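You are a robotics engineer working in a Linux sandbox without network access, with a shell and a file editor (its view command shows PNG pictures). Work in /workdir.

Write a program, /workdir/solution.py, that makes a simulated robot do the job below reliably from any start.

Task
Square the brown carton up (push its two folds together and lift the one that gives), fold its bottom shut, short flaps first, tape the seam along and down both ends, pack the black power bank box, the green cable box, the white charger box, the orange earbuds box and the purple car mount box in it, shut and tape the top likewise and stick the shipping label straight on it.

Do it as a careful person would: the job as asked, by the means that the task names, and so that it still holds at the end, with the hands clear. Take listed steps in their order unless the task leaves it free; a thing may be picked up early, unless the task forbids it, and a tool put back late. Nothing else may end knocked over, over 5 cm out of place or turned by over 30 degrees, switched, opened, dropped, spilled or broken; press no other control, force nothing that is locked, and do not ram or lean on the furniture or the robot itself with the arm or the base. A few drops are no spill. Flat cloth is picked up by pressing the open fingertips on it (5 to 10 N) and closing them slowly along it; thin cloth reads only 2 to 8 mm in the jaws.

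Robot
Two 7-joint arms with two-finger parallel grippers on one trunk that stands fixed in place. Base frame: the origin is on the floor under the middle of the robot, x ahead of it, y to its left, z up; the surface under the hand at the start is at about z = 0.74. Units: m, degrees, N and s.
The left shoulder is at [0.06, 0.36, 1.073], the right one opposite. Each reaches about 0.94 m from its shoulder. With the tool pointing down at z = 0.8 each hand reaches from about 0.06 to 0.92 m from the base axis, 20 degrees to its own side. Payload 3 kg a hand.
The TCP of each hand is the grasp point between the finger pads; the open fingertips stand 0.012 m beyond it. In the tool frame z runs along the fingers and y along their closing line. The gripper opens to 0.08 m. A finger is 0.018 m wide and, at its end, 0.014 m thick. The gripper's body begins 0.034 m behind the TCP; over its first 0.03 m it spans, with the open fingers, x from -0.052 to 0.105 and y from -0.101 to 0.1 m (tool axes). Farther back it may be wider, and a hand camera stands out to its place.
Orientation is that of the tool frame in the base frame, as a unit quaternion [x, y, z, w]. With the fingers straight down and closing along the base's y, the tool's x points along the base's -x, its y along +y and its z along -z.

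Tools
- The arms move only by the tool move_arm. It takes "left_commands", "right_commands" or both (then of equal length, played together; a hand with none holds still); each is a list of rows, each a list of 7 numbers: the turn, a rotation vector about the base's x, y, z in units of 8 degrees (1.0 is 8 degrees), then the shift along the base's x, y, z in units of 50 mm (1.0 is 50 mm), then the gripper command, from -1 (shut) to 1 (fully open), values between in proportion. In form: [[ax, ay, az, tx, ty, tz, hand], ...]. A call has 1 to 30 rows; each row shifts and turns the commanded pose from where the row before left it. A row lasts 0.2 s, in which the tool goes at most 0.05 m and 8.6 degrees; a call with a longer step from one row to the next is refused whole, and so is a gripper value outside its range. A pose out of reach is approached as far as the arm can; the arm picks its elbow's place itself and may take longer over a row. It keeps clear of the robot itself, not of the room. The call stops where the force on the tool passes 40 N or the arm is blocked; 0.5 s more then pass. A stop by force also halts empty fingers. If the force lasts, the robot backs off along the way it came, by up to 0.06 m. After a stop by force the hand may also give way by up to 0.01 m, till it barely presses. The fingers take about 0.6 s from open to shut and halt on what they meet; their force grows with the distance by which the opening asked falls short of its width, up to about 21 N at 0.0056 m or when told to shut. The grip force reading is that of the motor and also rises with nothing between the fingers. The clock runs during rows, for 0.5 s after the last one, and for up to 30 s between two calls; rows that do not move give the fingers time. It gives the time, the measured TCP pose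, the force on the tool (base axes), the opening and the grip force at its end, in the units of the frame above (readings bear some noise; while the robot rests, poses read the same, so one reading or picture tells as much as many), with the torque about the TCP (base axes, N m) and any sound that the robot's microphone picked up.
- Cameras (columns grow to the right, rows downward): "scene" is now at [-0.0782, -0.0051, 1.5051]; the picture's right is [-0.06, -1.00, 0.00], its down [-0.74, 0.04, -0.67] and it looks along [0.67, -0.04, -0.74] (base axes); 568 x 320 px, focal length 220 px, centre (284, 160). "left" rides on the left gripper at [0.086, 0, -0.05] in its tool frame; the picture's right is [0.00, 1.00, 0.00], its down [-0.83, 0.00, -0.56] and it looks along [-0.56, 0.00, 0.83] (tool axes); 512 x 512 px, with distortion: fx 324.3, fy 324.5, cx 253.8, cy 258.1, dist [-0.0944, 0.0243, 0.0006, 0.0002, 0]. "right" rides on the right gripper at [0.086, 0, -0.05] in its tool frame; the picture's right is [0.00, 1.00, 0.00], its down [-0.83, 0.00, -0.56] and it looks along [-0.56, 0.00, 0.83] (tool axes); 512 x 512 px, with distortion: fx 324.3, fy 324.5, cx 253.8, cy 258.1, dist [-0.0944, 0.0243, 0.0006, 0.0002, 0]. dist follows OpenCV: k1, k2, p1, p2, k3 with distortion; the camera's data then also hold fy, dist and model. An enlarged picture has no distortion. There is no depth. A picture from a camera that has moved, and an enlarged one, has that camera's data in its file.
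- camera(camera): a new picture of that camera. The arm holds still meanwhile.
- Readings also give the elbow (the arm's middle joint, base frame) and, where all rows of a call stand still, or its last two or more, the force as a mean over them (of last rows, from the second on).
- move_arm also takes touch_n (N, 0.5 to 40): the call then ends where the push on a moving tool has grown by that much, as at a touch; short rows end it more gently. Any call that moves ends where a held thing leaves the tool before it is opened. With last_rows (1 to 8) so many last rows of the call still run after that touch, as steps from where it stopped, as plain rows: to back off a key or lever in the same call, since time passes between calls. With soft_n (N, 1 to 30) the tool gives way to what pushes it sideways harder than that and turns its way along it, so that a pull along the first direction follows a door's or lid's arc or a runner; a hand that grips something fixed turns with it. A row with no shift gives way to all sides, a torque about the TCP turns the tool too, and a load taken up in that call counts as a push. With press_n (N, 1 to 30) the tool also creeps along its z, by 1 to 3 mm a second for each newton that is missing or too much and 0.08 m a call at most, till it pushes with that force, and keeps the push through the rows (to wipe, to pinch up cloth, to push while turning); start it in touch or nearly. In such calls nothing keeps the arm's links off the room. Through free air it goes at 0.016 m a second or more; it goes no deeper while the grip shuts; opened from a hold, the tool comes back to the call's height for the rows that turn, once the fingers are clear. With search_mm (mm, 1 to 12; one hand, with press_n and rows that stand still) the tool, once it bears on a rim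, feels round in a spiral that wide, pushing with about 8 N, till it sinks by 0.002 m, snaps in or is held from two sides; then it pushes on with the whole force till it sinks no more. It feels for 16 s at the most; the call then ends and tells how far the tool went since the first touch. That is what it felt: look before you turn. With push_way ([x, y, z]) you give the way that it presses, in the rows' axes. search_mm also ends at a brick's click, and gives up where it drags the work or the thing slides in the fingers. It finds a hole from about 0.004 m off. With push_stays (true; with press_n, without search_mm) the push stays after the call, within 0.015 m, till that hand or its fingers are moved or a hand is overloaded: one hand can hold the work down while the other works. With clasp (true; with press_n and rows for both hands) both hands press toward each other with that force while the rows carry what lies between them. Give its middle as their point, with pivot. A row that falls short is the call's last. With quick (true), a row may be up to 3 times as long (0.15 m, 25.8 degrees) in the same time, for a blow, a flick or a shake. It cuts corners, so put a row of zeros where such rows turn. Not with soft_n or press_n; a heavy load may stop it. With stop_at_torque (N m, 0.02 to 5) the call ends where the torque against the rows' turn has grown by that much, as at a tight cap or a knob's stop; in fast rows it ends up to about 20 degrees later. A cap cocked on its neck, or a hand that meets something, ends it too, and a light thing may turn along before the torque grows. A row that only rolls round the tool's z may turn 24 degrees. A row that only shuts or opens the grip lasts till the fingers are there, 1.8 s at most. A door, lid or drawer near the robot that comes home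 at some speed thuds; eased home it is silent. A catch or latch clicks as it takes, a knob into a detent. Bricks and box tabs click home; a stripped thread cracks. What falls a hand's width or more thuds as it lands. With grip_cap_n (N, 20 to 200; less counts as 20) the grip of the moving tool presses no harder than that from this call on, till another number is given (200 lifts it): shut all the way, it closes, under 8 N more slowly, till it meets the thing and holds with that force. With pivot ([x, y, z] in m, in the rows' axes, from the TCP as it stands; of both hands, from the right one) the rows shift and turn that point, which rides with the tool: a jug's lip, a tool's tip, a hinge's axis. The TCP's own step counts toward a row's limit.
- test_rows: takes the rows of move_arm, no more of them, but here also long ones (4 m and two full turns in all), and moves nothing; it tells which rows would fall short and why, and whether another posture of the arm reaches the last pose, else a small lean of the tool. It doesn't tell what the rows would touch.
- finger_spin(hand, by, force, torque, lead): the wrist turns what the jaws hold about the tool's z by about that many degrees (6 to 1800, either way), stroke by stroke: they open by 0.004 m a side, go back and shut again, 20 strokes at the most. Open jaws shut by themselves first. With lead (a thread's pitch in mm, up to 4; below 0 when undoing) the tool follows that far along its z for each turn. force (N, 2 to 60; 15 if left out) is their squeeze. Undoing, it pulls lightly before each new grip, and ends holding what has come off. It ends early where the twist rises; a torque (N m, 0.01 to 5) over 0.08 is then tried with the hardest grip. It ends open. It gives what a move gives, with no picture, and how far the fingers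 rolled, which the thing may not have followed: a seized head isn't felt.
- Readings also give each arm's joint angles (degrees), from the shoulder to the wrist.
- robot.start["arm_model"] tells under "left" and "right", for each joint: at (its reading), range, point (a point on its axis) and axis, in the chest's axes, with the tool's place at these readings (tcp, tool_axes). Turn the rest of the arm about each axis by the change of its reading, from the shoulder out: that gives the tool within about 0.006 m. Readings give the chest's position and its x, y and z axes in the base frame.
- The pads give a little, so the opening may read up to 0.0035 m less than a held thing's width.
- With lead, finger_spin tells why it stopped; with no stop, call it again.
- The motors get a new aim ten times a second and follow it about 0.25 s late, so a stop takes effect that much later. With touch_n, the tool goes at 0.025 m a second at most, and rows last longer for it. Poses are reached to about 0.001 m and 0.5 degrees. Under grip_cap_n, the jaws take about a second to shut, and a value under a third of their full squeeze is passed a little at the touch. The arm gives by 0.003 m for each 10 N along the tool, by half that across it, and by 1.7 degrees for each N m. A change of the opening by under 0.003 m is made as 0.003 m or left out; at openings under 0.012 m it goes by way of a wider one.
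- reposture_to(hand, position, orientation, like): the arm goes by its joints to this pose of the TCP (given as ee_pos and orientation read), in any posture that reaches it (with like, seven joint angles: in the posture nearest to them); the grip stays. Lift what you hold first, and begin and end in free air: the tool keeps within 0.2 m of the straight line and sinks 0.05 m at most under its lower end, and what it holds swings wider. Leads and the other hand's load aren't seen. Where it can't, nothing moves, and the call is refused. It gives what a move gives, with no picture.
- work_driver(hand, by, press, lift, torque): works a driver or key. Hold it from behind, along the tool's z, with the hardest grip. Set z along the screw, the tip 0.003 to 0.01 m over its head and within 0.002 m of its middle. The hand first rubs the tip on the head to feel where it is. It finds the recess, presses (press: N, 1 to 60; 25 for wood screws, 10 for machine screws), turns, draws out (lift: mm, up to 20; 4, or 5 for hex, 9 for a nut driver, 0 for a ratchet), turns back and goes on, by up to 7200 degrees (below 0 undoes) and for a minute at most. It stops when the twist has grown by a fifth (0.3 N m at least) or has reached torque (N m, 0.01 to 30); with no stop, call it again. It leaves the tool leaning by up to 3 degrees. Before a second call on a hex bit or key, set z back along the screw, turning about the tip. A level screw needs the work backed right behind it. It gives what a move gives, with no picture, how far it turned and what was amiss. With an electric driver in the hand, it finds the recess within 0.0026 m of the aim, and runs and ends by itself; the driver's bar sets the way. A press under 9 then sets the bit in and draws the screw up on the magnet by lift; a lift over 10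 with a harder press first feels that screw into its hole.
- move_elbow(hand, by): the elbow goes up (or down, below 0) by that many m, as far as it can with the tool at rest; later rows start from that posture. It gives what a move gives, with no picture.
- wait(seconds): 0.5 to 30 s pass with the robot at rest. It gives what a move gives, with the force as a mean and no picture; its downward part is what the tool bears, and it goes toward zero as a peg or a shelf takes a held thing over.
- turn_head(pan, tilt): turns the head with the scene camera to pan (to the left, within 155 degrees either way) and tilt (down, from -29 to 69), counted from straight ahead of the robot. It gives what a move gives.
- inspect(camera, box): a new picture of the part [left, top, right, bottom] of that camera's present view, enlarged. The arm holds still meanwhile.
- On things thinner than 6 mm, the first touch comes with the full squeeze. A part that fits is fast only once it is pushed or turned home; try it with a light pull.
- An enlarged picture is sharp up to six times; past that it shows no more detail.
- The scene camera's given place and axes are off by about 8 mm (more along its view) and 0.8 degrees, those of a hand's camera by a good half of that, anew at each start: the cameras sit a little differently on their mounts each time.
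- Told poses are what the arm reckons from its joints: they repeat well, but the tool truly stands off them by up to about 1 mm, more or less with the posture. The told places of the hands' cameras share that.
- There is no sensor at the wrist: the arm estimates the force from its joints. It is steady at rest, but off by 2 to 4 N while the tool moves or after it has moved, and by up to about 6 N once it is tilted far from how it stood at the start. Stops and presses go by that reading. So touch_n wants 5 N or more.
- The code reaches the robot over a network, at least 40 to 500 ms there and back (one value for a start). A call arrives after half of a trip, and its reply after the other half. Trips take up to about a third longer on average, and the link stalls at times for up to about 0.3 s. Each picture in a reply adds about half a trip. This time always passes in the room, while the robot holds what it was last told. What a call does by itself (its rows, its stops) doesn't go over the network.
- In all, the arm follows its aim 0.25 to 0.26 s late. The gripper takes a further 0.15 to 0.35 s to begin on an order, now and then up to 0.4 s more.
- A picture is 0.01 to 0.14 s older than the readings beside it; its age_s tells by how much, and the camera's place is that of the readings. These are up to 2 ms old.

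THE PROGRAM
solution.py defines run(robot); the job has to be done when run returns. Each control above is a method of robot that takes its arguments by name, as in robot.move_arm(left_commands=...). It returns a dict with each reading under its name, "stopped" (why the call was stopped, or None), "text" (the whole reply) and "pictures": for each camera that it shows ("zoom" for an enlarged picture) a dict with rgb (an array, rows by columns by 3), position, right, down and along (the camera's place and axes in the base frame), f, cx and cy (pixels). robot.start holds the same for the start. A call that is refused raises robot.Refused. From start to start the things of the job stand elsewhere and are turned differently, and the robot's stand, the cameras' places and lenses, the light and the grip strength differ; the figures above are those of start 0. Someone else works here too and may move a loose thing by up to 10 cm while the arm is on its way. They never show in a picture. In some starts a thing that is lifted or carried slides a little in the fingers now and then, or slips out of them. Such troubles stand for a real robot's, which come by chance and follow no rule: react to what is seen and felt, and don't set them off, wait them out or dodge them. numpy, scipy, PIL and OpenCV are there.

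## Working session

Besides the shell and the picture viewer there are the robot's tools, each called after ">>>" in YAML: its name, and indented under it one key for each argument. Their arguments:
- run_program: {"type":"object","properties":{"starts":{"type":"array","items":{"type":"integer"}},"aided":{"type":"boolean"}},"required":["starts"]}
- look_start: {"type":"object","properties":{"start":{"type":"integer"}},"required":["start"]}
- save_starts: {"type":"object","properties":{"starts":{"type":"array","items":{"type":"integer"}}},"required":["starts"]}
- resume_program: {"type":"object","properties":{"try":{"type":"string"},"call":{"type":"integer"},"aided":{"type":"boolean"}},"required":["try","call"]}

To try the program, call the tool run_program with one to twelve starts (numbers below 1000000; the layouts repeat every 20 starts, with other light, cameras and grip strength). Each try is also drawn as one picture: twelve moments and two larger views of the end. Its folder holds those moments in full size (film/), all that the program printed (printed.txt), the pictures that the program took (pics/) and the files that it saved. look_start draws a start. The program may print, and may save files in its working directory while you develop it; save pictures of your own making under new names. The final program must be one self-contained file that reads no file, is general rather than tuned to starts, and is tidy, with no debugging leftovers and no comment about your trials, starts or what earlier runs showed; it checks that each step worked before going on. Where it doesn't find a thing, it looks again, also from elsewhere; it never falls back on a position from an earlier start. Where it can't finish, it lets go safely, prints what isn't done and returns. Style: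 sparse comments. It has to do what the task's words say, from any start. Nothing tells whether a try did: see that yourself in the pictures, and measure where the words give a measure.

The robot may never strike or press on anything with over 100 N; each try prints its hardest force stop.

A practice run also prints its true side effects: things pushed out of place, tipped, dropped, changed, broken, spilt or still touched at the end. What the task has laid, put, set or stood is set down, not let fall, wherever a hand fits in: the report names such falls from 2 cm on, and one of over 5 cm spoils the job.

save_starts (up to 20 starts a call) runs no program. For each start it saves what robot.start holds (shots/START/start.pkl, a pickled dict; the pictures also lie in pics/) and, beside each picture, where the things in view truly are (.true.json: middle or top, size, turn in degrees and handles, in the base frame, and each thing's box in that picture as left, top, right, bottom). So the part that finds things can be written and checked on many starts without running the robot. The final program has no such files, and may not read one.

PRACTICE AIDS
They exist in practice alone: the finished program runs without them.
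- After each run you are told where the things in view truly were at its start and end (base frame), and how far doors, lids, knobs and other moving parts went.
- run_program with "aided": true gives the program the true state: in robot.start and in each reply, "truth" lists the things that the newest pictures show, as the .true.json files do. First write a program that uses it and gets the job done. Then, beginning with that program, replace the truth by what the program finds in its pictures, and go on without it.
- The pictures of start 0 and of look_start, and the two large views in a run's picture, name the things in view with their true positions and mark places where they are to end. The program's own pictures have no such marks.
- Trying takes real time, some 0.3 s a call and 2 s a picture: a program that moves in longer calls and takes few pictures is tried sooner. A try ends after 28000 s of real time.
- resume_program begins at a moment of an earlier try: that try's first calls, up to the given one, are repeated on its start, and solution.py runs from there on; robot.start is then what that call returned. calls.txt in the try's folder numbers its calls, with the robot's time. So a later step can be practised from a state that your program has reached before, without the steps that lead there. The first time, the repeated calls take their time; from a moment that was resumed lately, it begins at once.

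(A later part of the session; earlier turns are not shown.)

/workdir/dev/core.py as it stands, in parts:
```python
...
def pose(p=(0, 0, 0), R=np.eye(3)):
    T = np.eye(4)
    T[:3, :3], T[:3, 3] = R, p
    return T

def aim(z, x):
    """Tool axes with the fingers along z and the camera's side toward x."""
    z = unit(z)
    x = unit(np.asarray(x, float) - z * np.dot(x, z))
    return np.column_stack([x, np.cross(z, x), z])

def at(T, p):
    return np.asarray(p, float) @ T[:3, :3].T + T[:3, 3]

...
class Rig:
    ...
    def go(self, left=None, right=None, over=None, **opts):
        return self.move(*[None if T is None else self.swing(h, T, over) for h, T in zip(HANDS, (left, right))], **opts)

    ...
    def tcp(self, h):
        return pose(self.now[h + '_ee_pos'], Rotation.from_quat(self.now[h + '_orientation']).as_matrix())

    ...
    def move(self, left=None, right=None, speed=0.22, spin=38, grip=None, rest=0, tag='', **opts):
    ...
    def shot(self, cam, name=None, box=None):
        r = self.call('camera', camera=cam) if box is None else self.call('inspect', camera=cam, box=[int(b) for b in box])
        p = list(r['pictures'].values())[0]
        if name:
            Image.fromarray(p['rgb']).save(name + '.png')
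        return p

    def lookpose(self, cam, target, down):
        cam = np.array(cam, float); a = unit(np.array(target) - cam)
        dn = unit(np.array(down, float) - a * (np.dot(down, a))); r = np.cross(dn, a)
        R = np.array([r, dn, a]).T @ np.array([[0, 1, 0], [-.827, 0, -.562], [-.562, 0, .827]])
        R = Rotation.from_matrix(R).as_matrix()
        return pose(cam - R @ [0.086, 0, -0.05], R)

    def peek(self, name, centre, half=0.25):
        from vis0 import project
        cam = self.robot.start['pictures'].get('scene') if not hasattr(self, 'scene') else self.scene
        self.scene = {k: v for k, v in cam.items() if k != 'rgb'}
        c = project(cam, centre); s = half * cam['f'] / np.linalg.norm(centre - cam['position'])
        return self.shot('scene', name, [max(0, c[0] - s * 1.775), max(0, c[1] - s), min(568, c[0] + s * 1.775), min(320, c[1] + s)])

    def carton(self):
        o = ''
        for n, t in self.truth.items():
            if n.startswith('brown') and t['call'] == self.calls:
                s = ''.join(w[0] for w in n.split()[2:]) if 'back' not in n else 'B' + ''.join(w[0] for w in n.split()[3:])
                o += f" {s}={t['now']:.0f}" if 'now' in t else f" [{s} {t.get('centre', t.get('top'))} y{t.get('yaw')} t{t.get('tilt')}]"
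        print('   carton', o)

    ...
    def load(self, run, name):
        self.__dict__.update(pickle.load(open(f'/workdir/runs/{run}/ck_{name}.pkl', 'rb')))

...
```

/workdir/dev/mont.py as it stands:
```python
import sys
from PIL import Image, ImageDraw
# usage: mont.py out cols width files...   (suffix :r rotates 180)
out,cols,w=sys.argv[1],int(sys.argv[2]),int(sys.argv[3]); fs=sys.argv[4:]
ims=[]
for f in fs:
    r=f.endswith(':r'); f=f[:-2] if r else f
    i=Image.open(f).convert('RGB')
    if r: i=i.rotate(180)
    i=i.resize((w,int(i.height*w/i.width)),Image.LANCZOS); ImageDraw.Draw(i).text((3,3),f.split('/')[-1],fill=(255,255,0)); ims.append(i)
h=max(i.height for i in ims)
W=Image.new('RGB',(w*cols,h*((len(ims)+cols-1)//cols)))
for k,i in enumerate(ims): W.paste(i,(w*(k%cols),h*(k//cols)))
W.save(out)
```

View /workdir/tmp/m.png

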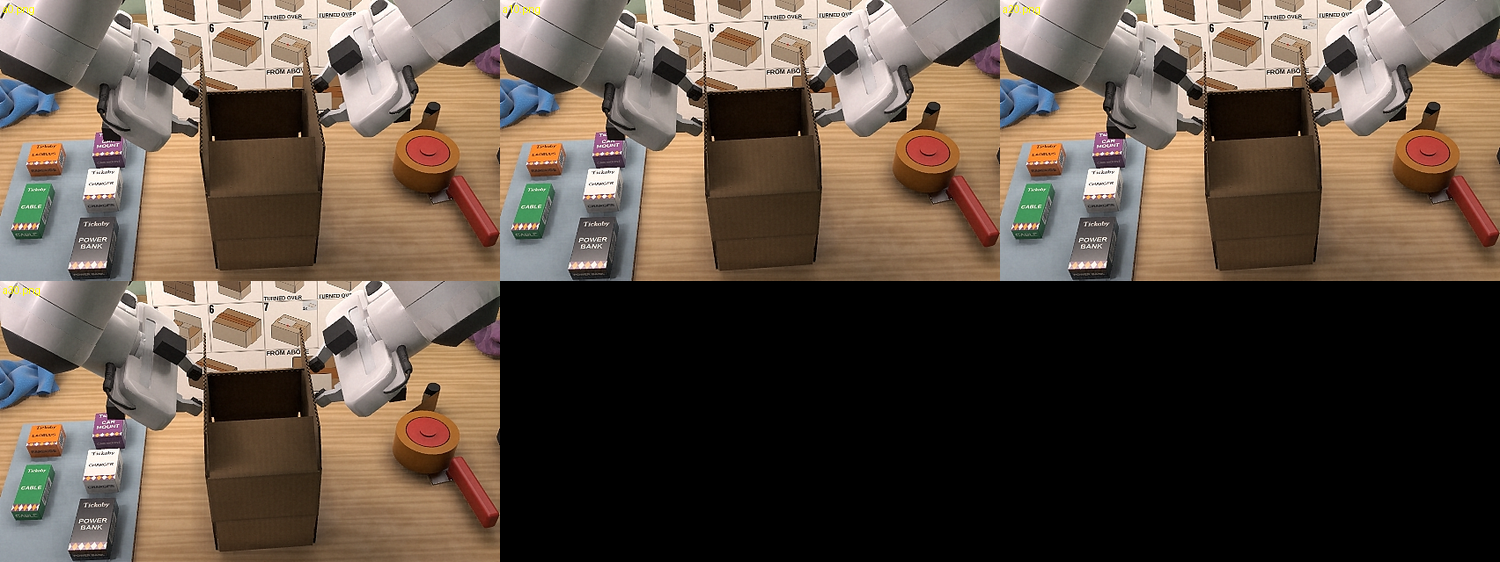

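```bash
cd /workdir; ls; ls runs; cat dev/core.py
```

```text
dev
pics
runs
shots
solution.py
start0
tmp
002_start1
003_start0
004_start0
005_start0
006_start17
007_start0
008_start0
009_start0
010_start0
011_start0
012_start0
013_start0
014_start0
015_start0
016_start0
017_start0
018_start0
019_start0
020_start0
021_start0
022_start0
023_start0
024_start0
025_start0
026_start0
import pickle, time
import numpy as np
from scipy.spatial.transform import Rotation
from PIL import Image

TABLE = 0.74
HANDS = ('left', 'right')
X, Y, Z = np.eye(3)

def unit(v):
    v = np.asarray(v, float)
    return v / np.linalg.norm(v)

def turn(axis, degrees):
    return Rotation.from_rotvec(unit(axis) * np.radians(degrees)).as_matrix()

def rotvec(R):
    return Rotation.from_matrix(R).as_rotvec(degrees=True)

def pose(p=(0, 0, 0), R=np.eye(3)):
    T = np.eye(4)
    T[:3, :3], T[:3, 3] = R, p
    return T

def aim(z, x):
    """Tool axes with the fingers along z and the camera's side toward x."""
    z = unit(z)
    x = unit(np.asarray(x, float) - z * np.dot(x, z))
    return np.column_stack([x, np.cross(z, x), z])

def at(T, p):
    return np.asarray(p, float) @ T[:3, :3].T + T[:3, 3]

def shifted(T, d):
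    return pose(T[:3, 3] + d, T[:3, :3])

def about(point, axis, degrees):
    R = turn(axis, degrees)
    return pose(point - R @ point, R)

sind, cosd = (lambda a: np.sin(np.radians(a))), (lambda a: np.cos(np.radians(a)))
inv = np.linalg.inv
DOWN = aim(-Z, -X)

class Stuck(Exception):
    pass

class Arm:
    REST = np.array([0, 15, 15, 120, 20, 65, -45.])
    WEIGHT = np.array([1, 0.3, 1.5, 0.2, 0.35, 0.5, 0.1])

    def __init__(self, model, chest):
        self.zero, self.range = np.array(model['at']), np.array(model['range'])
        self.points = at(chest, model['point'])
        self.axes = [chest[:3, :3] @ unit(a) for a in model['axis']]
        self.tool = chest @ pose(model['tcp'], Rotation.from_matrix(np.array(model['tool_axes']).T).as_matrix())

    def chain(self, q):
        T, points, axes = np.eye(4), [], []
        for p, a, d in zip(self.points, self.axes, q - self.zero):
            points.append(at(T, p))
            axes.append(T[:3, :3] @ a)
            T = T @ about(p, a, d)
        return T @ self.tool, np.array(points), np.array(axes)

    def solve(self, goal, seed, steps=60):
        q = np.array(seed, float)
        for _ in range(steps):
            T, points, axes = self.chain(q)
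            miss = np.r_[goal[:3, 3] - T[:3, 3], 0.2 * np.radians(rotvec(goal[:3, :3] @ T[:3, :3].T))]
            J = np.vstack([np.cross(axes, T[:3, 3] - points).T, 0.2 * axes.T])
            free = np.linalg.svd(J)[2][-1]
            step = J.T @ np.linalg.solve(J @ J.T + 2e-4 * np.eye(6), miss)
            step += 0.5 * free * (free @ (self.WEIGHT * np.radians(self.REST - q)))
            q = np.clip(q + np.degrees(step) * min(1, 0.4 / np.abs(step).max()), self.range[:, 0] + 3, self.range[:, 1] - 3)
            if np.abs(step).max() < 2e-3:
                break
        return q, np.linalg.norm(miss)

    def posture(self, goal):
        tries = [self.solve(goal, [0, 20, 20, 120, bend, 65, roll]) for bend in (10, 70) for roll in (-150, -45, 60)]
        return min(tries, key=lambda t: 1e7 * max(t[1] - 0.002, 0) + self.WEIGHT @ (t[0] - self.REST) ** 2)

class Rig:
    def __init__(self, robot):
        self.robot, self.now = robot, robot.start
        self.cmd = {h: self.tcp(h) for h in HANDS}
        self.opening = {h: 0.08 for h in HANDS}
        self.calls = 0
        self.truth = {}
        self.verbose = True
        self.model()
        self.note(robot.start)

    def model(self):
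        s = self.robot.start
        if 'arm_model' not in s:
            s = pickle.load(open('/workdir/shots/0/start.pkl', 'rb'))
        chest = pose(s['chest position'], np.array(s['chest axes']).T)
        self.arms = {h: Arm(s['arm_model'][h], chest) for h in HANDS}

    def swing(self, h, goal, over=None):
        """Poses up to a height, across while the wrist turns as its joints would, and down to the goal."""
        arm, begin = self.arms[h], self.cmd[h]
        q0 = np.array(self.now[h + '_joint angles'])
        q1, miss = arm.posture(goal)
        if miss > 0.01:
            raise Stuck(f'a pose is out of the {h} arm\'s reach')
        a, b = begin[:3, 3].copy(), goal[:3, 3].copy()
        a[2], b[2] = max(a[2], over or 0), max(b[2], over or 0)
        way = [pose(a + t * (b - a), arm.chain(q0 + t * (q1 - q0))[0][:3, :3]) for t in np.arange(1, 6) / 6]
        return [pose(a, begin[:3, :3])] + way + [pose(b, goal[:3, :3]), goal]

    def go(self, left=None, right=None, over=None, **opts):
        return self.move(*[None if T is None else self.swing(h, T, over) for h, T in zip(HANDS, (left, right))], **opts)

    def note(self, r):
        for t in r.get('truth') or []:
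            self.truth[t['name']] = dict(t, call=self.calls)

    def call(self, name, **kw):
        r = getattr(self.robot, name)(**kw)
        self.calls += 1
        if 'left_ee_pos' in r:
            self.now = r
        self.note(r)
        return r

    def tcp(self, h):
        return pose(self.now[h + '_ee_pos'], Rotation.from_quat(self.now[h + '_orientation']).as_matrix())

    def force(self, h):
        return np.array(self.now[h + '_contact_force'])

    def gap(self, h):
        return self.now[h + '_finger_gap']

    def move(self, left=None, right=None, speed=0.22, spin=38, grip=None, rest=0, tag='', **opts):
        ways = {h: (w if isinstance(w, list) else [w]) for h, w in zip(HANDS, (left, right)) if w is not None}
        self.opening.update(grip or {})
        for h in grip or {}:
            ways.setdefault(h, [self.cmd[h]])
        count = max(map(len, ways.values()))
        rows, ends = {h: [] for h in ways}, {h: [] for h in ways}
        last = {h: self.cmd[h] for h in ways}
        for i in range(count):
            goal = {h: w[min(i, len(w) - 1)] for h, w in ways.items()}
            step = {h: (goal[h][:3, 3] - last[h][:3, 3], rotvec(goal[h][:3, :3] @ last[h][:3, :3].T)) for h in ways}
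            n = max(int(np.ceil(max(np.linalg.norm(d) / speed, np.linalg.norm(w) / spin, 0.01) / 0.2 - 1e-6)) for d, w in step.values())
            for h, (d, w) in step.items():
                rows[h] += [[*(w / n / 8), *(d / n / 0.05), self.opening[h] / 0.04 - 1]] * n
            last = goal
        for h in ways:
            rows[h] += [[0.0] * 6 + [self.opening[h] / 0.04 - 1]] * rest
        total = len(next(iter(rows.values())))
        for k in range(0, total, 30):
            r = self.call('move_arm', **{h + '_commands': [[float(v) for v in row] for row in rows[h][k:k + 30]] for h in ways}, **opts)
            short = [k for k in r if 'out of reach' in k]
            if r['stopped'] or short:
                break
        for h in ways:
            self.cmd[h] = self.tcp(h) if r['stopped'] or short or 'press_n' in opts else last[h]
        if self.verbose:
            o = f"#{self.calls} t{r['time']:.0f} {tag}"
            for h in ways:
                T = self.tcp(h)
                e = np.round((T[:3, 3] - last[h][:3, 3]) * 1000).astype(int)
                o += f" | {h[0]} {np.round(T[:3, 3], 3).tolist()} e{e.tolist()} {np.linalg.norm(rotvec(T[:3, :3] @ last[h][:3, :3].T)):.0f}d F{self.force(h).tolist()} g{self.gap(h) * 1000:.1f}/{self.now[h + '_grasp_force']:.0f}"
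            extra = {k: str(v)[:90] for k, v in r.items() if not k.startswith(('left_', 'right_', 'chest', 'head', 'left joints', 'right joints', 'stopped in', 'stops so')) and k not in ('time', 'text', 'pictures', 'truth') and v}
            print(o, extra or '')
        if short:
            self.joints()
            raise Stuck(r[short[0]])
        if r['stopped'] and 'touch_n' not in opts and self.strict:
            self.joints()
            raise Stuck(r['stopped'])
        return r['stopped']

    strict = True

    def grip(self, rest=0, **openings):
        return self.move(grip=openings, rest=rest)

    def sync(self):
        self.call('wait', seconds=0.5)
        self.cmd = {h: self.tcp(h) for h in HANDS}

    def joints(self):
        print('   joints', *[np.round(self.now[h + '_joint angles']).astype(int).tolist() for h in HANDS])

    def shot(self, cam, name=None, box=None):
        r = self.call('camera', camera=cam) if box is None else self.call('inspect', camera=cam, box=[int(b) for b in box])
        p = list(r['pictures'].values())[0]
        if name:
            Image.fromarray(p['rgb']).save(name + '.png')
        return p

    def lookpose(self, cam, target, down):
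        cam = np.array(cam, float); a = unit(np.array(target) - cam)
        dn = unit(np.array(down, float) - a * (np.dot(down, a))); r = np.cross(dn, a)
        R = np.array([r, dn, a]).T @ np.array([[0, 1, 0], [-.827, 0, -.562], [-.562, 0, .827]])
        R = Rotation.from_matrix(R).as_matrix()
        return pose(cam - R @ [0.086, 0, -0.05], R)

    def peek(self, name, centre, half=0.25):
        from vis0 import project
        cam = self.robot.start['pictures'].get('scene') if not hasattr(self, 'scene') else self.scene
        self.scene = {k: v for k, v in cam.items() if k != 'rgb'}
        c = project(cam, centre); s = half * cam['f'] / np.linalg.norm(centre - cam['position'])
        return self.shot('scene', name, [max(0, c[0] - s * 1.775), max(0, c[1] - s), min(568, c[0] + s * 1.775), min(320, c[1] + s)])

    def carton(self):
        o = ''
        for n, t in self.truth.items():
            if n.startswith('brown') and t['call'] == self.calls:
                s = ''.join(w[0] for w in n.split()[2:]) if 'back' not in n else 'B' + ''.join(w[0] for w in n.split()[3:])
                o += f" {s}={t['now']:.0f}" if 'now' in t else f" [{s} {t.get('centre', t.get('top'))} y{t.get('yaw')} t{t.get('tilt')}]"
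        print('   carton', o)

    def save(self, name):
        pickle.dump({k: v for k, v in self.__dict__.items() if k not in ('robot', 'arms')}, open(f'ck_{name}.pkl', 'wb'))
        print(f'== checkpoint {name} call {self.calls}')

    def load(self, run, name):
        self.__dict__.update(pickle.load(open(f'/workdir/runs/{run}/ck_{name}.pkl', 'rb')))

def true_gun(b):
    t = b.truth['red tape gun']; T = b.tcp('right')
    c, h = np.array(t['centre']), np.array(t['handles'][0])
    v = T[:3, 1] * b.__dict__.get('vsign', 1)
    u = unit(c - h - 0.0164 * v); v = unit(v - u * (u @ v))
    G = pose(c, np.column_stack([u, v, np.cross(u, v)]))
    g = inv(G) @ T
    print('   grasp in gun', np.round(g[:3, 3], 4), 'droop', round(np.degrees(np.arcsin(g[0, 2])), 1), 'twist', round(np.degrees(np.arcsin(g[0, 1])), 1), 'roller', np.round(at(G, [0.1415, -0.0505, 0]), 3), t['tilt'], t['call'] == b.calls)
    return g
```

```bash
cd /workdir; cat solution.py; echo ------; cat runs/025_start0/solution.py; echo ------; cat runs/022_start0/solution.py; echo -----; cat runs/018_start0/solution.py
```

```text
import sys; sys.path.insert(0,'/workdir/dev')
from core import *
def run(robot):
    b=Rig(robot); b.load('025_start0','shorts'); b.strict=False
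    c=np.array([0.54,0,0.92])
    K=pose([0.559,-0.013,0.917],turn(Z,1))
    def side(s,y,z,tilt=50):
        out=s*Y
        return K@pose([0,s*(0.077-y),z],aim(-Z*cosd(tilt)-out*sind(tilt),out))@pose([0.009,0,-0.012])
    def pair(y,z): return side(1,y,z),side(-1,y,z)
    b.go(*pair(-0.03,0.062),over=1.04,grip=dict(left=0.06,right=0.06),rest=3); b.joints()
    for a in (0,10,20,30,45):
        s=b.move(*pair(0.062*sind(a)-0.002,0.062*cosd(a)+0.002*sind(a)),speed=0.03,rest=4,tag=str(a)); b.peek(f'a{a}',c,0.2); b.carton()
        if s: break
------
import sys; sys.path.insert(0,'/workdir/dev')
from core import *
def run(robot):
    b=Rig(robot); b.load('022_start0','stood')
    c=np.array([0.54,0,0.92])
    K=pose([0.542,-0.013,0.913])
    def cross(end,x,z,tilt):
        out=end*X
        return K@pose([end*(0.112-x),0,z],aim(-Z*cosd(tilt)-out*sind(tilt),out))@pose([0.009,0,-0.012])
    def pair(x,z): return cross(1,x,z,8),cross(-1,x,z,28)
    l,r=pair(-0.03,0.11)
    b.go(l,r,over=1.04,grip=dict(left=0.02,right=0.02)); b.joints()
    W=[pair(-0.025,0.062)]+[pair(0.066*sind(a)-0.002,0.066*cosd(a)+0.002) for a in (0,15,30,40,48)]
    b.move([w[0] for w in W],[w[1] for w in W],speed=0.08,rest=5); b.peek('a',c,0.2); b.carton()
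    b.move(l,r,speed=0.15); b.move(None,shifted(r,[0.05,-0.3,0])); b.peek('b',c,0.2); b.carton()
    b.save('half')
    def tip(side,end,x,z):
        return K@pose([end*(0.112-x),side*0.028,z+0.012],aim(-Z,side*Y))
    for end in (1,-1):
        b.go(tip(1,end,0.02,0.10),grip=dict(left=0))
        b.move([tip(1,end,0.02,0.06),tip(1,end,0.04,0.02)],speed=0.08)
        b.move([tip(1,end,0.04,-0.02)],speed=0.06,rest=5,touch_n=10); b.peek(f'c{end}',c,0.2); b.carton()
        b.move(tip(1,end,0.04,0.10)); b.peek(f'd{end}',c,0.2); b.carton()
    b.save('shorts')
------
import sys; sys.path.insert(0,'/workdir/dev')
from core import *
def run(robot):
    b=Rig(robot); b.load('018_start0','sqd')
    c=np.array([0.54,0,0.87])
    def hand(side,p,out):
        return pose(np.array(p)+side*Y*(0.0787+out+0.012),aim(-side*Y,-X))
    def both(K,ol,orr):
        return K@hand(1,[-0.005,0,0.048],ol),K@hand(-1,[-0.005,0,0.042],orr)
    K=pose([0.542,-0.015,TABLE+0.114])
    l,r=both(K,0.11,0.03)
    b.move([shifted(b.cmd['left'],[0,0.04,0.02]),shifted(l,[0,0,0.05]),l],[shifted(b.cmd['right'],[0,-0.01,0.14]),shifted(r,[0,0,0.05]),r]); b.joints()
    b.peek('a',c,0.2); b.carton()
    b.move(*both(K,0.004,0.004),speed=0.05,rest=2)
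    b.move(*both(K,-0.004,-0.004),speed=0.02,rest=3)
    b.peek('b',c,0.2); b.carton()
    W=[both(pose([0.542,-0.015,TABLE+0.114*cosd(a)+0.127*sind(a)+0.015],turn(Y,a)),-0.004,-0.004) for a in np.arange(0,91,7.5)]
    b.move([w[0] for w in W],[w[1] for w in W],speed=0.1,rest=2); b.peek('d',c,0.2); b.carton(); b.joints()
    K=pose([0.542,-0.015,TABLE+0.127],turn(Y,90))
    b.move(*both(K,-0.004,-0.004),speed=0.03,rest=3)
    b.move(*both(K,0.04,0.04),speed=0.04,rest=3); b.peek('e',c,0.2); b.carton()
    b.save('stood')
    for n,t in b.truth.items():
        if n.startswith('brown') and t['call']==b.calls: print(n[13:],t.get('centre'),t.get('pivot'))
-----
import sys; sys.path.insert(0,'/workdir/dev')
from core import *
def run(robot):
    b=Rig(robot); b.load('008_start0','sq90')
    def hands(th,ps,s):
        C=pose([0.542,0.046+0.127*s,TABLE],turn(Z,-1+s))
        B=np.array([0,-0.108,0.0]); w=np.array([0,-cosd(th-ps),sind(th-ps)])
        Lf=B+0.218*np.array([0,cosd(ps),sind(ps)])+[0,0,0.004]; Rf=B+0.149*w+[0,0,0.003]
        fl=max(0,th-ps-38); fr=max(0,ps-36)
        return (C@pose(Lf,turn(X,-fl)@aim(-Z,Y))@pose([0.009,0,-0.009]), C@pose(Rf,turn(X,fr)@aim(-Z,-Y))@pose([0.009,0,-0.006]))
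    def run_(ws,rest=2,**k):
        H=[hands(*w) for w in ws]
        b.move([h[0] for h in H],[h[1] for h in H],speed=0.07,rest=rest,tag=str(ws[-1]),**k)
    c=np.array([0.54,0,0.85])
    run_([(98,38,.1),(106,43,.2),(114,48,.3),(122,53,.4),(130,57,.5),(134,60,.5)],rest=20); b.peek('a',c,0.2); b.carton()
    b.save('sq135')
    run_([(125,63,.6),(115,67,.7),(105,71,.85),(96,74,1)]); b.peek('b',c,0.2); b.carton()
    run_([(88,76,1)]); b.peek('c',c,0.2); b.carton()
    l,r=b.cmd['left'],b.cmd['right']
    b.move(shifted(l,[0,0.05,0.0]),shifted(r,[0,-0.03,0.0]),speed=0.03,rest=2)
    b.peek('d',c,0.2); b.carton(); b.joints()
    b.save('sqd')
```

```bash
cd /workdir; ls tmp start0/pics runs/025_start0 runs/025_start0/pics runs/026_start0; cat runs/026_start0/printed.txt | tail -40; cat runs/025_start0/printed.txt | tail -40
```

```text
runs/025_start0:
a.png
b.png
c-1.png
c1.png
calls.txt
ck_half.pkl
ck_shorts.pkl
d-1.png
d1.png
film
film.png
pics
printed.txt
solution.py

runs/025_start0/pics:
044_zoom.json
044_zoom.png
050_zoom.json
050_zoom.png
053_zoom.json
053_zoom.png
058_zoom.json
058_zoom.png
061_zoom.json
061_zoom.png
066_zoom.json
066_zoom.png
068_zoom.json
068_zoom.png

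runs/026_start0:
a0.png
a10.png
a20.png
a30.png
calls.txt
film
film.png
pics
printed.txt
solution.py

start0/pics:
000_left.json
000_left.png
000_right.json
000_right.png
000_scene.json
000_scene.png

tmp:
a.py
m.png
m2.png
sheet0.png
sheet1.png
tab.py
#50 t95  | l [0.554, 0.11, 0.977] e[-2, 1, -3] 0d F[2.1, -0.4, 2.0] g60.0/0 | r [0.56, -0.134, 0.98] e[-1, 1, 0] 0d F[-0.4, -0.1, 0.1] g60.0/0 
   joints [-6, 7, 23, 131, 68, 49, -123] [39, 8, -27, 130, 69, 57, -126]
#51 t97 0 | l [0.555, 0.082, 0.977] e[-3, 1, -3] 0d F[2.4, -0.2, 2.6] g60.0/0 | r [0.56, -0.106, 0.98] e[-1, 1, 0] 0d F[-0.5, -0.8, -0.1] g60.0/0 
   carton  [ [0.559, 0.064, 0.866] y-179.0 t90] [i [0.56, -0.012, 0.911] y-179.0 tNone] Bw=91 Bbf=0 lbf=53 fbf=0 lw=89 ftf=0 rw=89 rbf=54
#53 t100 10 | l [0.556, 0.077, 0.977] e[-1, 7, -2] 0d F[2.0, 10.3, 2.9] g60.0/0 | r [0.56, -0.101, 0.98] e[0, -5, 1] 0d F[-0.5, -11.2, 0.7] g60.0/0 
   carton  [ [0.559, 0.065, 0.866] y-179.0 t90] [i [0.56, -0.012, 0.911] y-179.0 tNone] Bw=90 Bbf=4 lbf=53 fbf=4 lw=90 ftf=0 rw=90 rbf=54
#55 t102 20 | l [0.56, 0.077, 0.976] e[2, 17, -1] 0d F[1.5, 29.4, 3.4] g60.0/0 | r [0.563, -0.1, 0.978] e[3, -15, 2] 1d F[0.5, -31.9, 2.6] g60.0/0 
   carton  [ [0.559, 0.065, 0.866] y-179.0 t90] [i [0.56, -0.012, 0.911] y-179.0 tNone] Bw=90 Bbf=4 lbf=53 fbf=4 lw=90 ftf=0 rw=90 rbf=54
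#57 t103 30 | l [0.562, 0.078, 0.974] e[4, 28, 2] 1d F[1.7, 1.8, 0.6] g60.0/0 | r [0.565, -0.101, 0.977] e[5, -25, 5] 1d F[1.2, -4.3, 0.2] g60.0/0 {'stopped': 'stopped in row 3 (left hand): the force on the tool passed its limit at 50 N (the readings'}
   carton  [ [0.559, 0.065, 0.866] y-179.0 t90] [i [0.56, -0.012, 0.911] y-179.0 tNone] Bw=90 Bbf=4 lbf=53 fbf=4 lw=90 ftf=0 rw=90 rbf=54
#32 t62  | l [0.695, -0.011, 1.034] e[0, 2, 1] 0d F[1.9, -2.2, 1.0] g20.0/0 | r [0.386, -0.012, 1.029] e[-1, 1, 0] 0d F[-1.6, 0.0, -0.1] g20.0/0 
   joints [9, 50, 39, 55, -24, 89, -140] [-4, -27, 56, 149, 2, 29, 51]
#33 t67  | l [0.618, -0.01, 0.971] e[0, 3, 1] 0d F[4.6, -2.5, 2.9] g20.0/0 | r [0.462, -0.01, 0.968] e[-1, 3, 2] 0d F[-6.4, -1.0, 5.9] g20.0/0 
   carton  [ [0.542, 0.064, 0.866] y180.0 t90] [i [0.542, -0.012, 0.911] y180.0 tNone] Bw=90 Bbf=0 lbf=46 fbf=0 lw=90 rw=90 rbf=45 rtf=0
#35 t68  | l [0.695, -0.011, 1.034] e[0, 2, 0] 1d F[0.2, -0.2, 2.2] g20.0/0 | r [0.386, -0.012, 1.03] e[-1, 1, 0] 0d F[-0.3, 1.7, -0.8] g20.0/0 
#36 t71  | r [0.435, -0.312, 1.029] e[-2, 1, -1] 0d F[-0.9, -0.6, -1.5] g20.0/0 
   carton  [ [0.542, 0.063, 0.866] y-180.0 t90] [i [0.542, -0.013, 0.911] y-180.0 tNone] Bw=90 Bbf=0 lbf=22 fbf=0 lw=90 ltf=0 rbf=21
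== checkpoint half call 37
#38 t75  | l [0.634, 0.017, 1.026] e[0, 2, 1] 0d F[0.7, -0.1, 0.7] g0.0/17 
#39 t77  | l [0.614, 0.017, 0.947] e[0, 2, 2] 0d F[-0.1, -1.5, 5.1] g0.0/16 
#40 t80  | l [0.614, 0.017, 0.921] e[0, 2, 16] 1d F[0.5, -0.3, 5.3] g0.0/16 {'stopped': 'stopped in row 4 (left hand): the force on the tool changed by as much as was asked; the c'}
   carton  [ [0.564, 0.062, 0.882] y-179.0 t90] [i [0.572, -0.015, 0.926] y-179.0 tNone] Bw=91 Bbf=0 lbf=102 fbf=0 lw=89 ftf=-1 ltf=0 rbf=21
#42 t81  | l [0.614, 0.016, 1.024] e[0, 1, -1] 1d F[3.4, -0.4, 1.2] g0.0/16 
   carton  [ [0.568, 0.062, 0.866] y-180.0 t90] [i [0.568, -0.015, 0.911] y-180.0 tNone] Bw=91 Bbf=0 lbf=53 fbf=0 lw=89 ltf=-0 rw=89 rbf=21
#44 t84  | l [0.45, 0.016, 1.023] e[0, 1, -2] 0d F[1.7, -0.7, 2.4] g0.0/16 
#45 t86  | l [0.472, 0.015, 0.947] e[2, 0, 2] 0d F[1.9, -1.6, 9.7] g0.0/16 
#46 t88  | l [0.473, 0.014, 0.927] e[3, -1, 22] 0d F[1.6, -1.2, 5.6] g0.0/16 {'stopped': 'stopped in row 4 (left hand): the force on the tool changed by as much as was asked; the c'}
   carton  [ [0.562, 0.062, 0.87] y-180.0 t90] [i [0.561, -0.015, 0.914] y-180.0 tNone] Bw=91 Bbf=0 lbf=53 fbf=0 ftf=-0 rw=89 rbf=93 rtf=0
#48 t89  | l [0.468, 0.017, 1.022] e[-2, 2, -3] 0d F[0.8, -0.6, 0.4] g0.0/17 
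   carton  [ [0.559, 0.064, 0.866] y-179.0 t90] [i [0.56, -0.013, 0.911] y-179.0 tNone] Bw=91 Bbf=0 lbf=53 fbf=0 lw=89 rw=89 rbf=54 rtf=0
== checkpoint shorts call 49
```

View /workdir/start0/pics/000_scene.png

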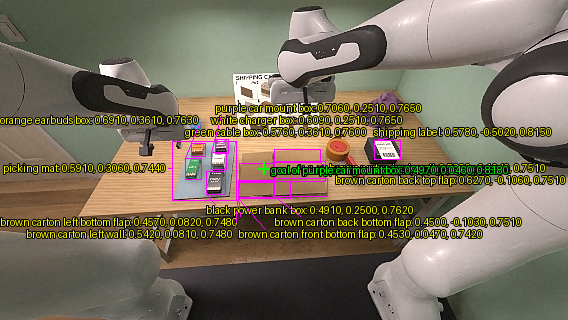

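```bash
cd /workdir; python3 dev/mont.py tmp/m.png 2 700 runs/025_start0/d-1.png runs/026_start0/a20.png; cat start0/pics/000_scene.json | head -50; python3 - <<'E'
import json
t=json.load(open('/workdir/shots/0/pics/000_scene.true.json')) if False else None
E
ls shots/0 shots/0/pics
```

```text
{"position": [-0.0782, -0.0051, 1.5051], "right": [-0.0596, -0.9982, 0.0], "down": [-0.7408, 0.0442, -0.6702], "along": [0.6691, -0.04, -0.7421], "f": 220.4, "cx": 284.0, "cy": 160.0, "age_s": 0.051}shots/0:
pics
start.pkl

shots/0/pics:
000_left.json
000_left.png
000_left.true.json
000_right.json
000_right.png
000_right.true.json
000_scene.json
000_scene.png
000_scene.true.json
```

View /workdir/tmp/m.png

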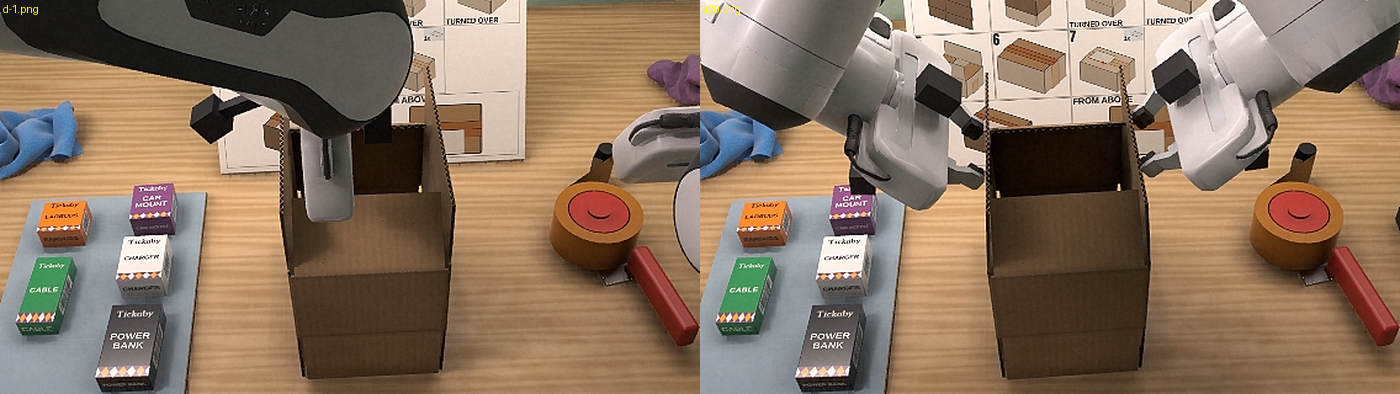

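```bash
cd /workdir; cat > solution.py <<'E'
import sys; sys.path.insert(0,'/workdir/dev')
from core import *
def run(robot):
    b=Rig(robot); b.load('022_start0','stood'); b.strict=False
    c=np.array([0.54,0,0.92])
    K=pose([0.542,-0.013,0.913])
    def down(y,z): return K@pose([0,y,z+0.012],aim(-Z,Y))
    b.go(down(0.045,0.1),None,over=1.04,grip=dict(left=0.0))
    for y in (0.044,0.035,0.025,0.012):
        b.move(down(y,0.04)); b.move(down(y,-0.07),touch_n=5,tag=f'y{y}'); 
        print('   tip z',round(b.tcp('left')[2,3]-0.012-0.913,4))
        if y==0.044:
            T=b.tcp('left')
            b.go(None,b.lookpose(at(T,[0.03,0,-0.06])+[-0.25,-0.02,0.03],at(T,[0.03,0,-0.06]),-Y),over=1.04); b.shot('right','side')
        b.move(down(y,0.04))
    b.peek('a',c,0.2); b.carton()
E
```

```text
(no output)
```

>>> resume_program:
  try: "022_start0"
  call: 30
  aided: true

```text
start 0: the program crashed; ended at 70 s after 5 calls; force stops 0; side effects: order carton front bottom is still touched; picture: runs/027_start0/film.png
truly, at the start (base frame, m): brown carton middle [0.542, 0.046, 0.742], turned -91.0 degrees; black power bank box middle [0.491, 0.25, 0.762], turned -92.0 degrees; brown carton inside top [0.497, 0.046, 0.818], turned -91.0 degrees; green cable box middle [0.576, 0.361, 0.76], turned -92.0 degrees; white charger box middle [0.609, 0.251, 0.765], turned -90.0 degrees; orange earbuds box middle [0.691, 0.361, 0.763], turned -90.0 degrees; purple car mount box middle [0.706, 0.251, 0.765], turned -88.0 degrees; shipping label middle [0.578, -0.502, 0.815], turned -92.0 degrees; picking mat middle [0.591, 0.306, 0.744], turned -90.0 degrees; brown carton back wall middle [0.538, -0.104, 0.751], turned to 178.0 degrees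 (shut 90.0, open 0.0); brown carton back bottom flap middle [0.45, -0.103, 0.751], turned to 0.0 degrees (shut 90.0, open 0.0); brown carton back top flap middle [0.627, -0.106, 0.751], turned to 0.0 degrees (shut 90.0, open 0.0); brown carton left bottom flap middle [0.457, 0.082, 0.748], turned to 0.0 degrees (shut 90.0, open 0.0); brown carton front bottom flap middle [0.453, 0.047, 0.742], turned to 0.0 degrees (shut 90.0, open 0.0); brown carton left wall middle [0.542, 0.081, 0.748], turned to 2.0 degrees (shut 90.0, open 0.0); brown carton front top flap middle [0.63, 0.044, 0.742], turned to 0.0 degrees (shut 90.0, open 0.0)
truly, at the end (base frame, m): brown carton middle [0.543, 0.063, 0.866], turned -179.0 degrees; black power bank box middle [0.491, 0.25, 0.762], turned -92.0 degrees; brown carton inside top [0.544, -0.014, 0.911], turned -179.0 degrees; green cable box middle [0.576, 0.361, 0.76], turned -92.0 degrees; white charger box middle [0.609, 0.251, 0.765], turned -90.0 degrees; orange earbuds box middle [0.691, 0.361, 0.763], turned -90.0 degrees; purple car mount box middle [0.706, 0.251, 0.765], turned -88.0 degrees; shipping label middle [0.578, -0.502, 0.815], turned -92.0 degrees; brown carton front bottom flap middle [0.543, 0.063, 0.955], turned to 0.5 degrees (shut 90.0, open 0.0); brown carton back bottom flap middle [0.542, -0.091, 0.955], turned to -0.0 degrees (shut 90.0, open 0.0); brown carton left wall middle [0.654, -0.012, 0.866], turned to 88.7 degrees (shut 90.0, open 0.0); brown carton right wall middle [0.431, -0.016, 0.866], turned to 88.7 degrees (shut 90.0, open 0.0); brown carton front top flap middle [0.543, 0.063, 0.778], turned to -0.0 degrees (shut 90.0, open 0.0); brown carton left bottom flap middle [0.654, -0.012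, 0.951], turned to 0.0 degrees (shut 90.0, open 0.0); brown carton back wall middle [0.542, -0.091, 0.866], turned to 91.3 degrees (shut 90.0, open 0.0); brown carton right bottom flap middle [0.431, -0.016, 0.951], turned to 0.0 degrees (shut 90.0, open 0.0)
truly, parts that move: brown carton back wall turns from 90 (shut) to 0 (open) degrees: 178 at the start, 89.6 to 178 on the way, 91.3 at the end; brown carton back bottom flap turns from 90 (shut) to 0 (open) degrees: 0 at the start, 0 to 0 on the way, -0 at the end; brown carton back top flap turns from 90 (shut) to 0 (open) degrees: 0 at the start, 0 to 0.1 on the way, 0.1 at the end; brown carton left bottom flap turns from 90 (shut) to 0 (open) degrees: 0 at the start, 0 to 0 on the way, 0 at the end; brown carton front bottom flap turns from 90 (shut) to 0 (open) degrees: 0 at the start, 0 to 0.8 on the way, 0.5 at the end; brown carton left wall turns from 90 (shut) to 0 (open) degrees: 2 at the start, 2 to 90.4 on the way, 88.7 at the end; brown carton front top flap turns from 90 (shut) to 0 (open) degrees: 0 at the start, 0 to 0 on the way, -0 at the end; brown carton left top flap turns from 90 (shut) to 0 (open) degrees: 0 at the start, 0 to 0 on the way, 0 at the end
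#32 t61  | l [0.542, 0.034, 1.026] e[0, 2, 1] 0d F[3.2, -2.6, 2.0] g0.0/16 
#33 t62  | l [0.542, 0.033, 0.966] e[0, 2, 0] 0d F[2.2, -0.6, 3.5] g0.0/16 
#34 t66 y0.044 | l [0.543, 0.034, 0.904] e[1, 3, 49] 0d F[1.1, -0.3, 1.2] g0.0/17 {'stopped': 'stopped in row 2 (left hand): the force on the tool changed by as much as was asked; the c'}
   tip z -0.0213
#35 t70  | r [0.527, -0.101, 1.04] e[142, -110, 57] 119d F[-0.1, 1.2, -1.9] g40.0/0 {'right hand out of reach, approached as far as the arm can': 'row 19 (row 19: the arm would meet the other arm; short by 0.005 m and 7.0 degrees)'}
   joints [-2, 23, 37, 120, -20, 43, -42] [-11, 33, 38, 87, 11, 107, 8]
Traceback (most recent call last):
  File "solution.py", line 14, in run
    b.go(None,b.lookpose(at(T,[0.03,0,-0.06])+[-0.25,-0.02,0.03],at(T,[0.03,0,-0.06]),-Y),over=1.04); b.shot('right','side')
    ~~~~^^^^^^^^^^^^^^^^^^^^^^^^^^^^^^^^^^^^^^^^^^^^^^^^^^^^^^^^^^^^^^^^^^^^^^^^^^^^^^^^^^^^^^^^^^^^
  File "/workdir/dev/core.py", line 115, in go
    return self.move(*[None if T is None else self.swing(h, T, over) for h, T in zip(HANDS, (left, right))], **opts)
           ~~~~~~~~~^^^^^^^^^^^^^^^^^^^^^^^^^^^^^^^^^^^^^^^^^^^^^^^^^^^^^^^^^^^^^^^^^^^^^^^^^^^^^^^^^^^^^^^^^^^^^^^^
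  File "/workdir/dev/core.py", line 173, in move
    raise Stuck(r[short[0]])
core.Stuck: row 19 (row 19: the arm would meet the other arm; short by 0.005 m and 7.0 degrees)
```

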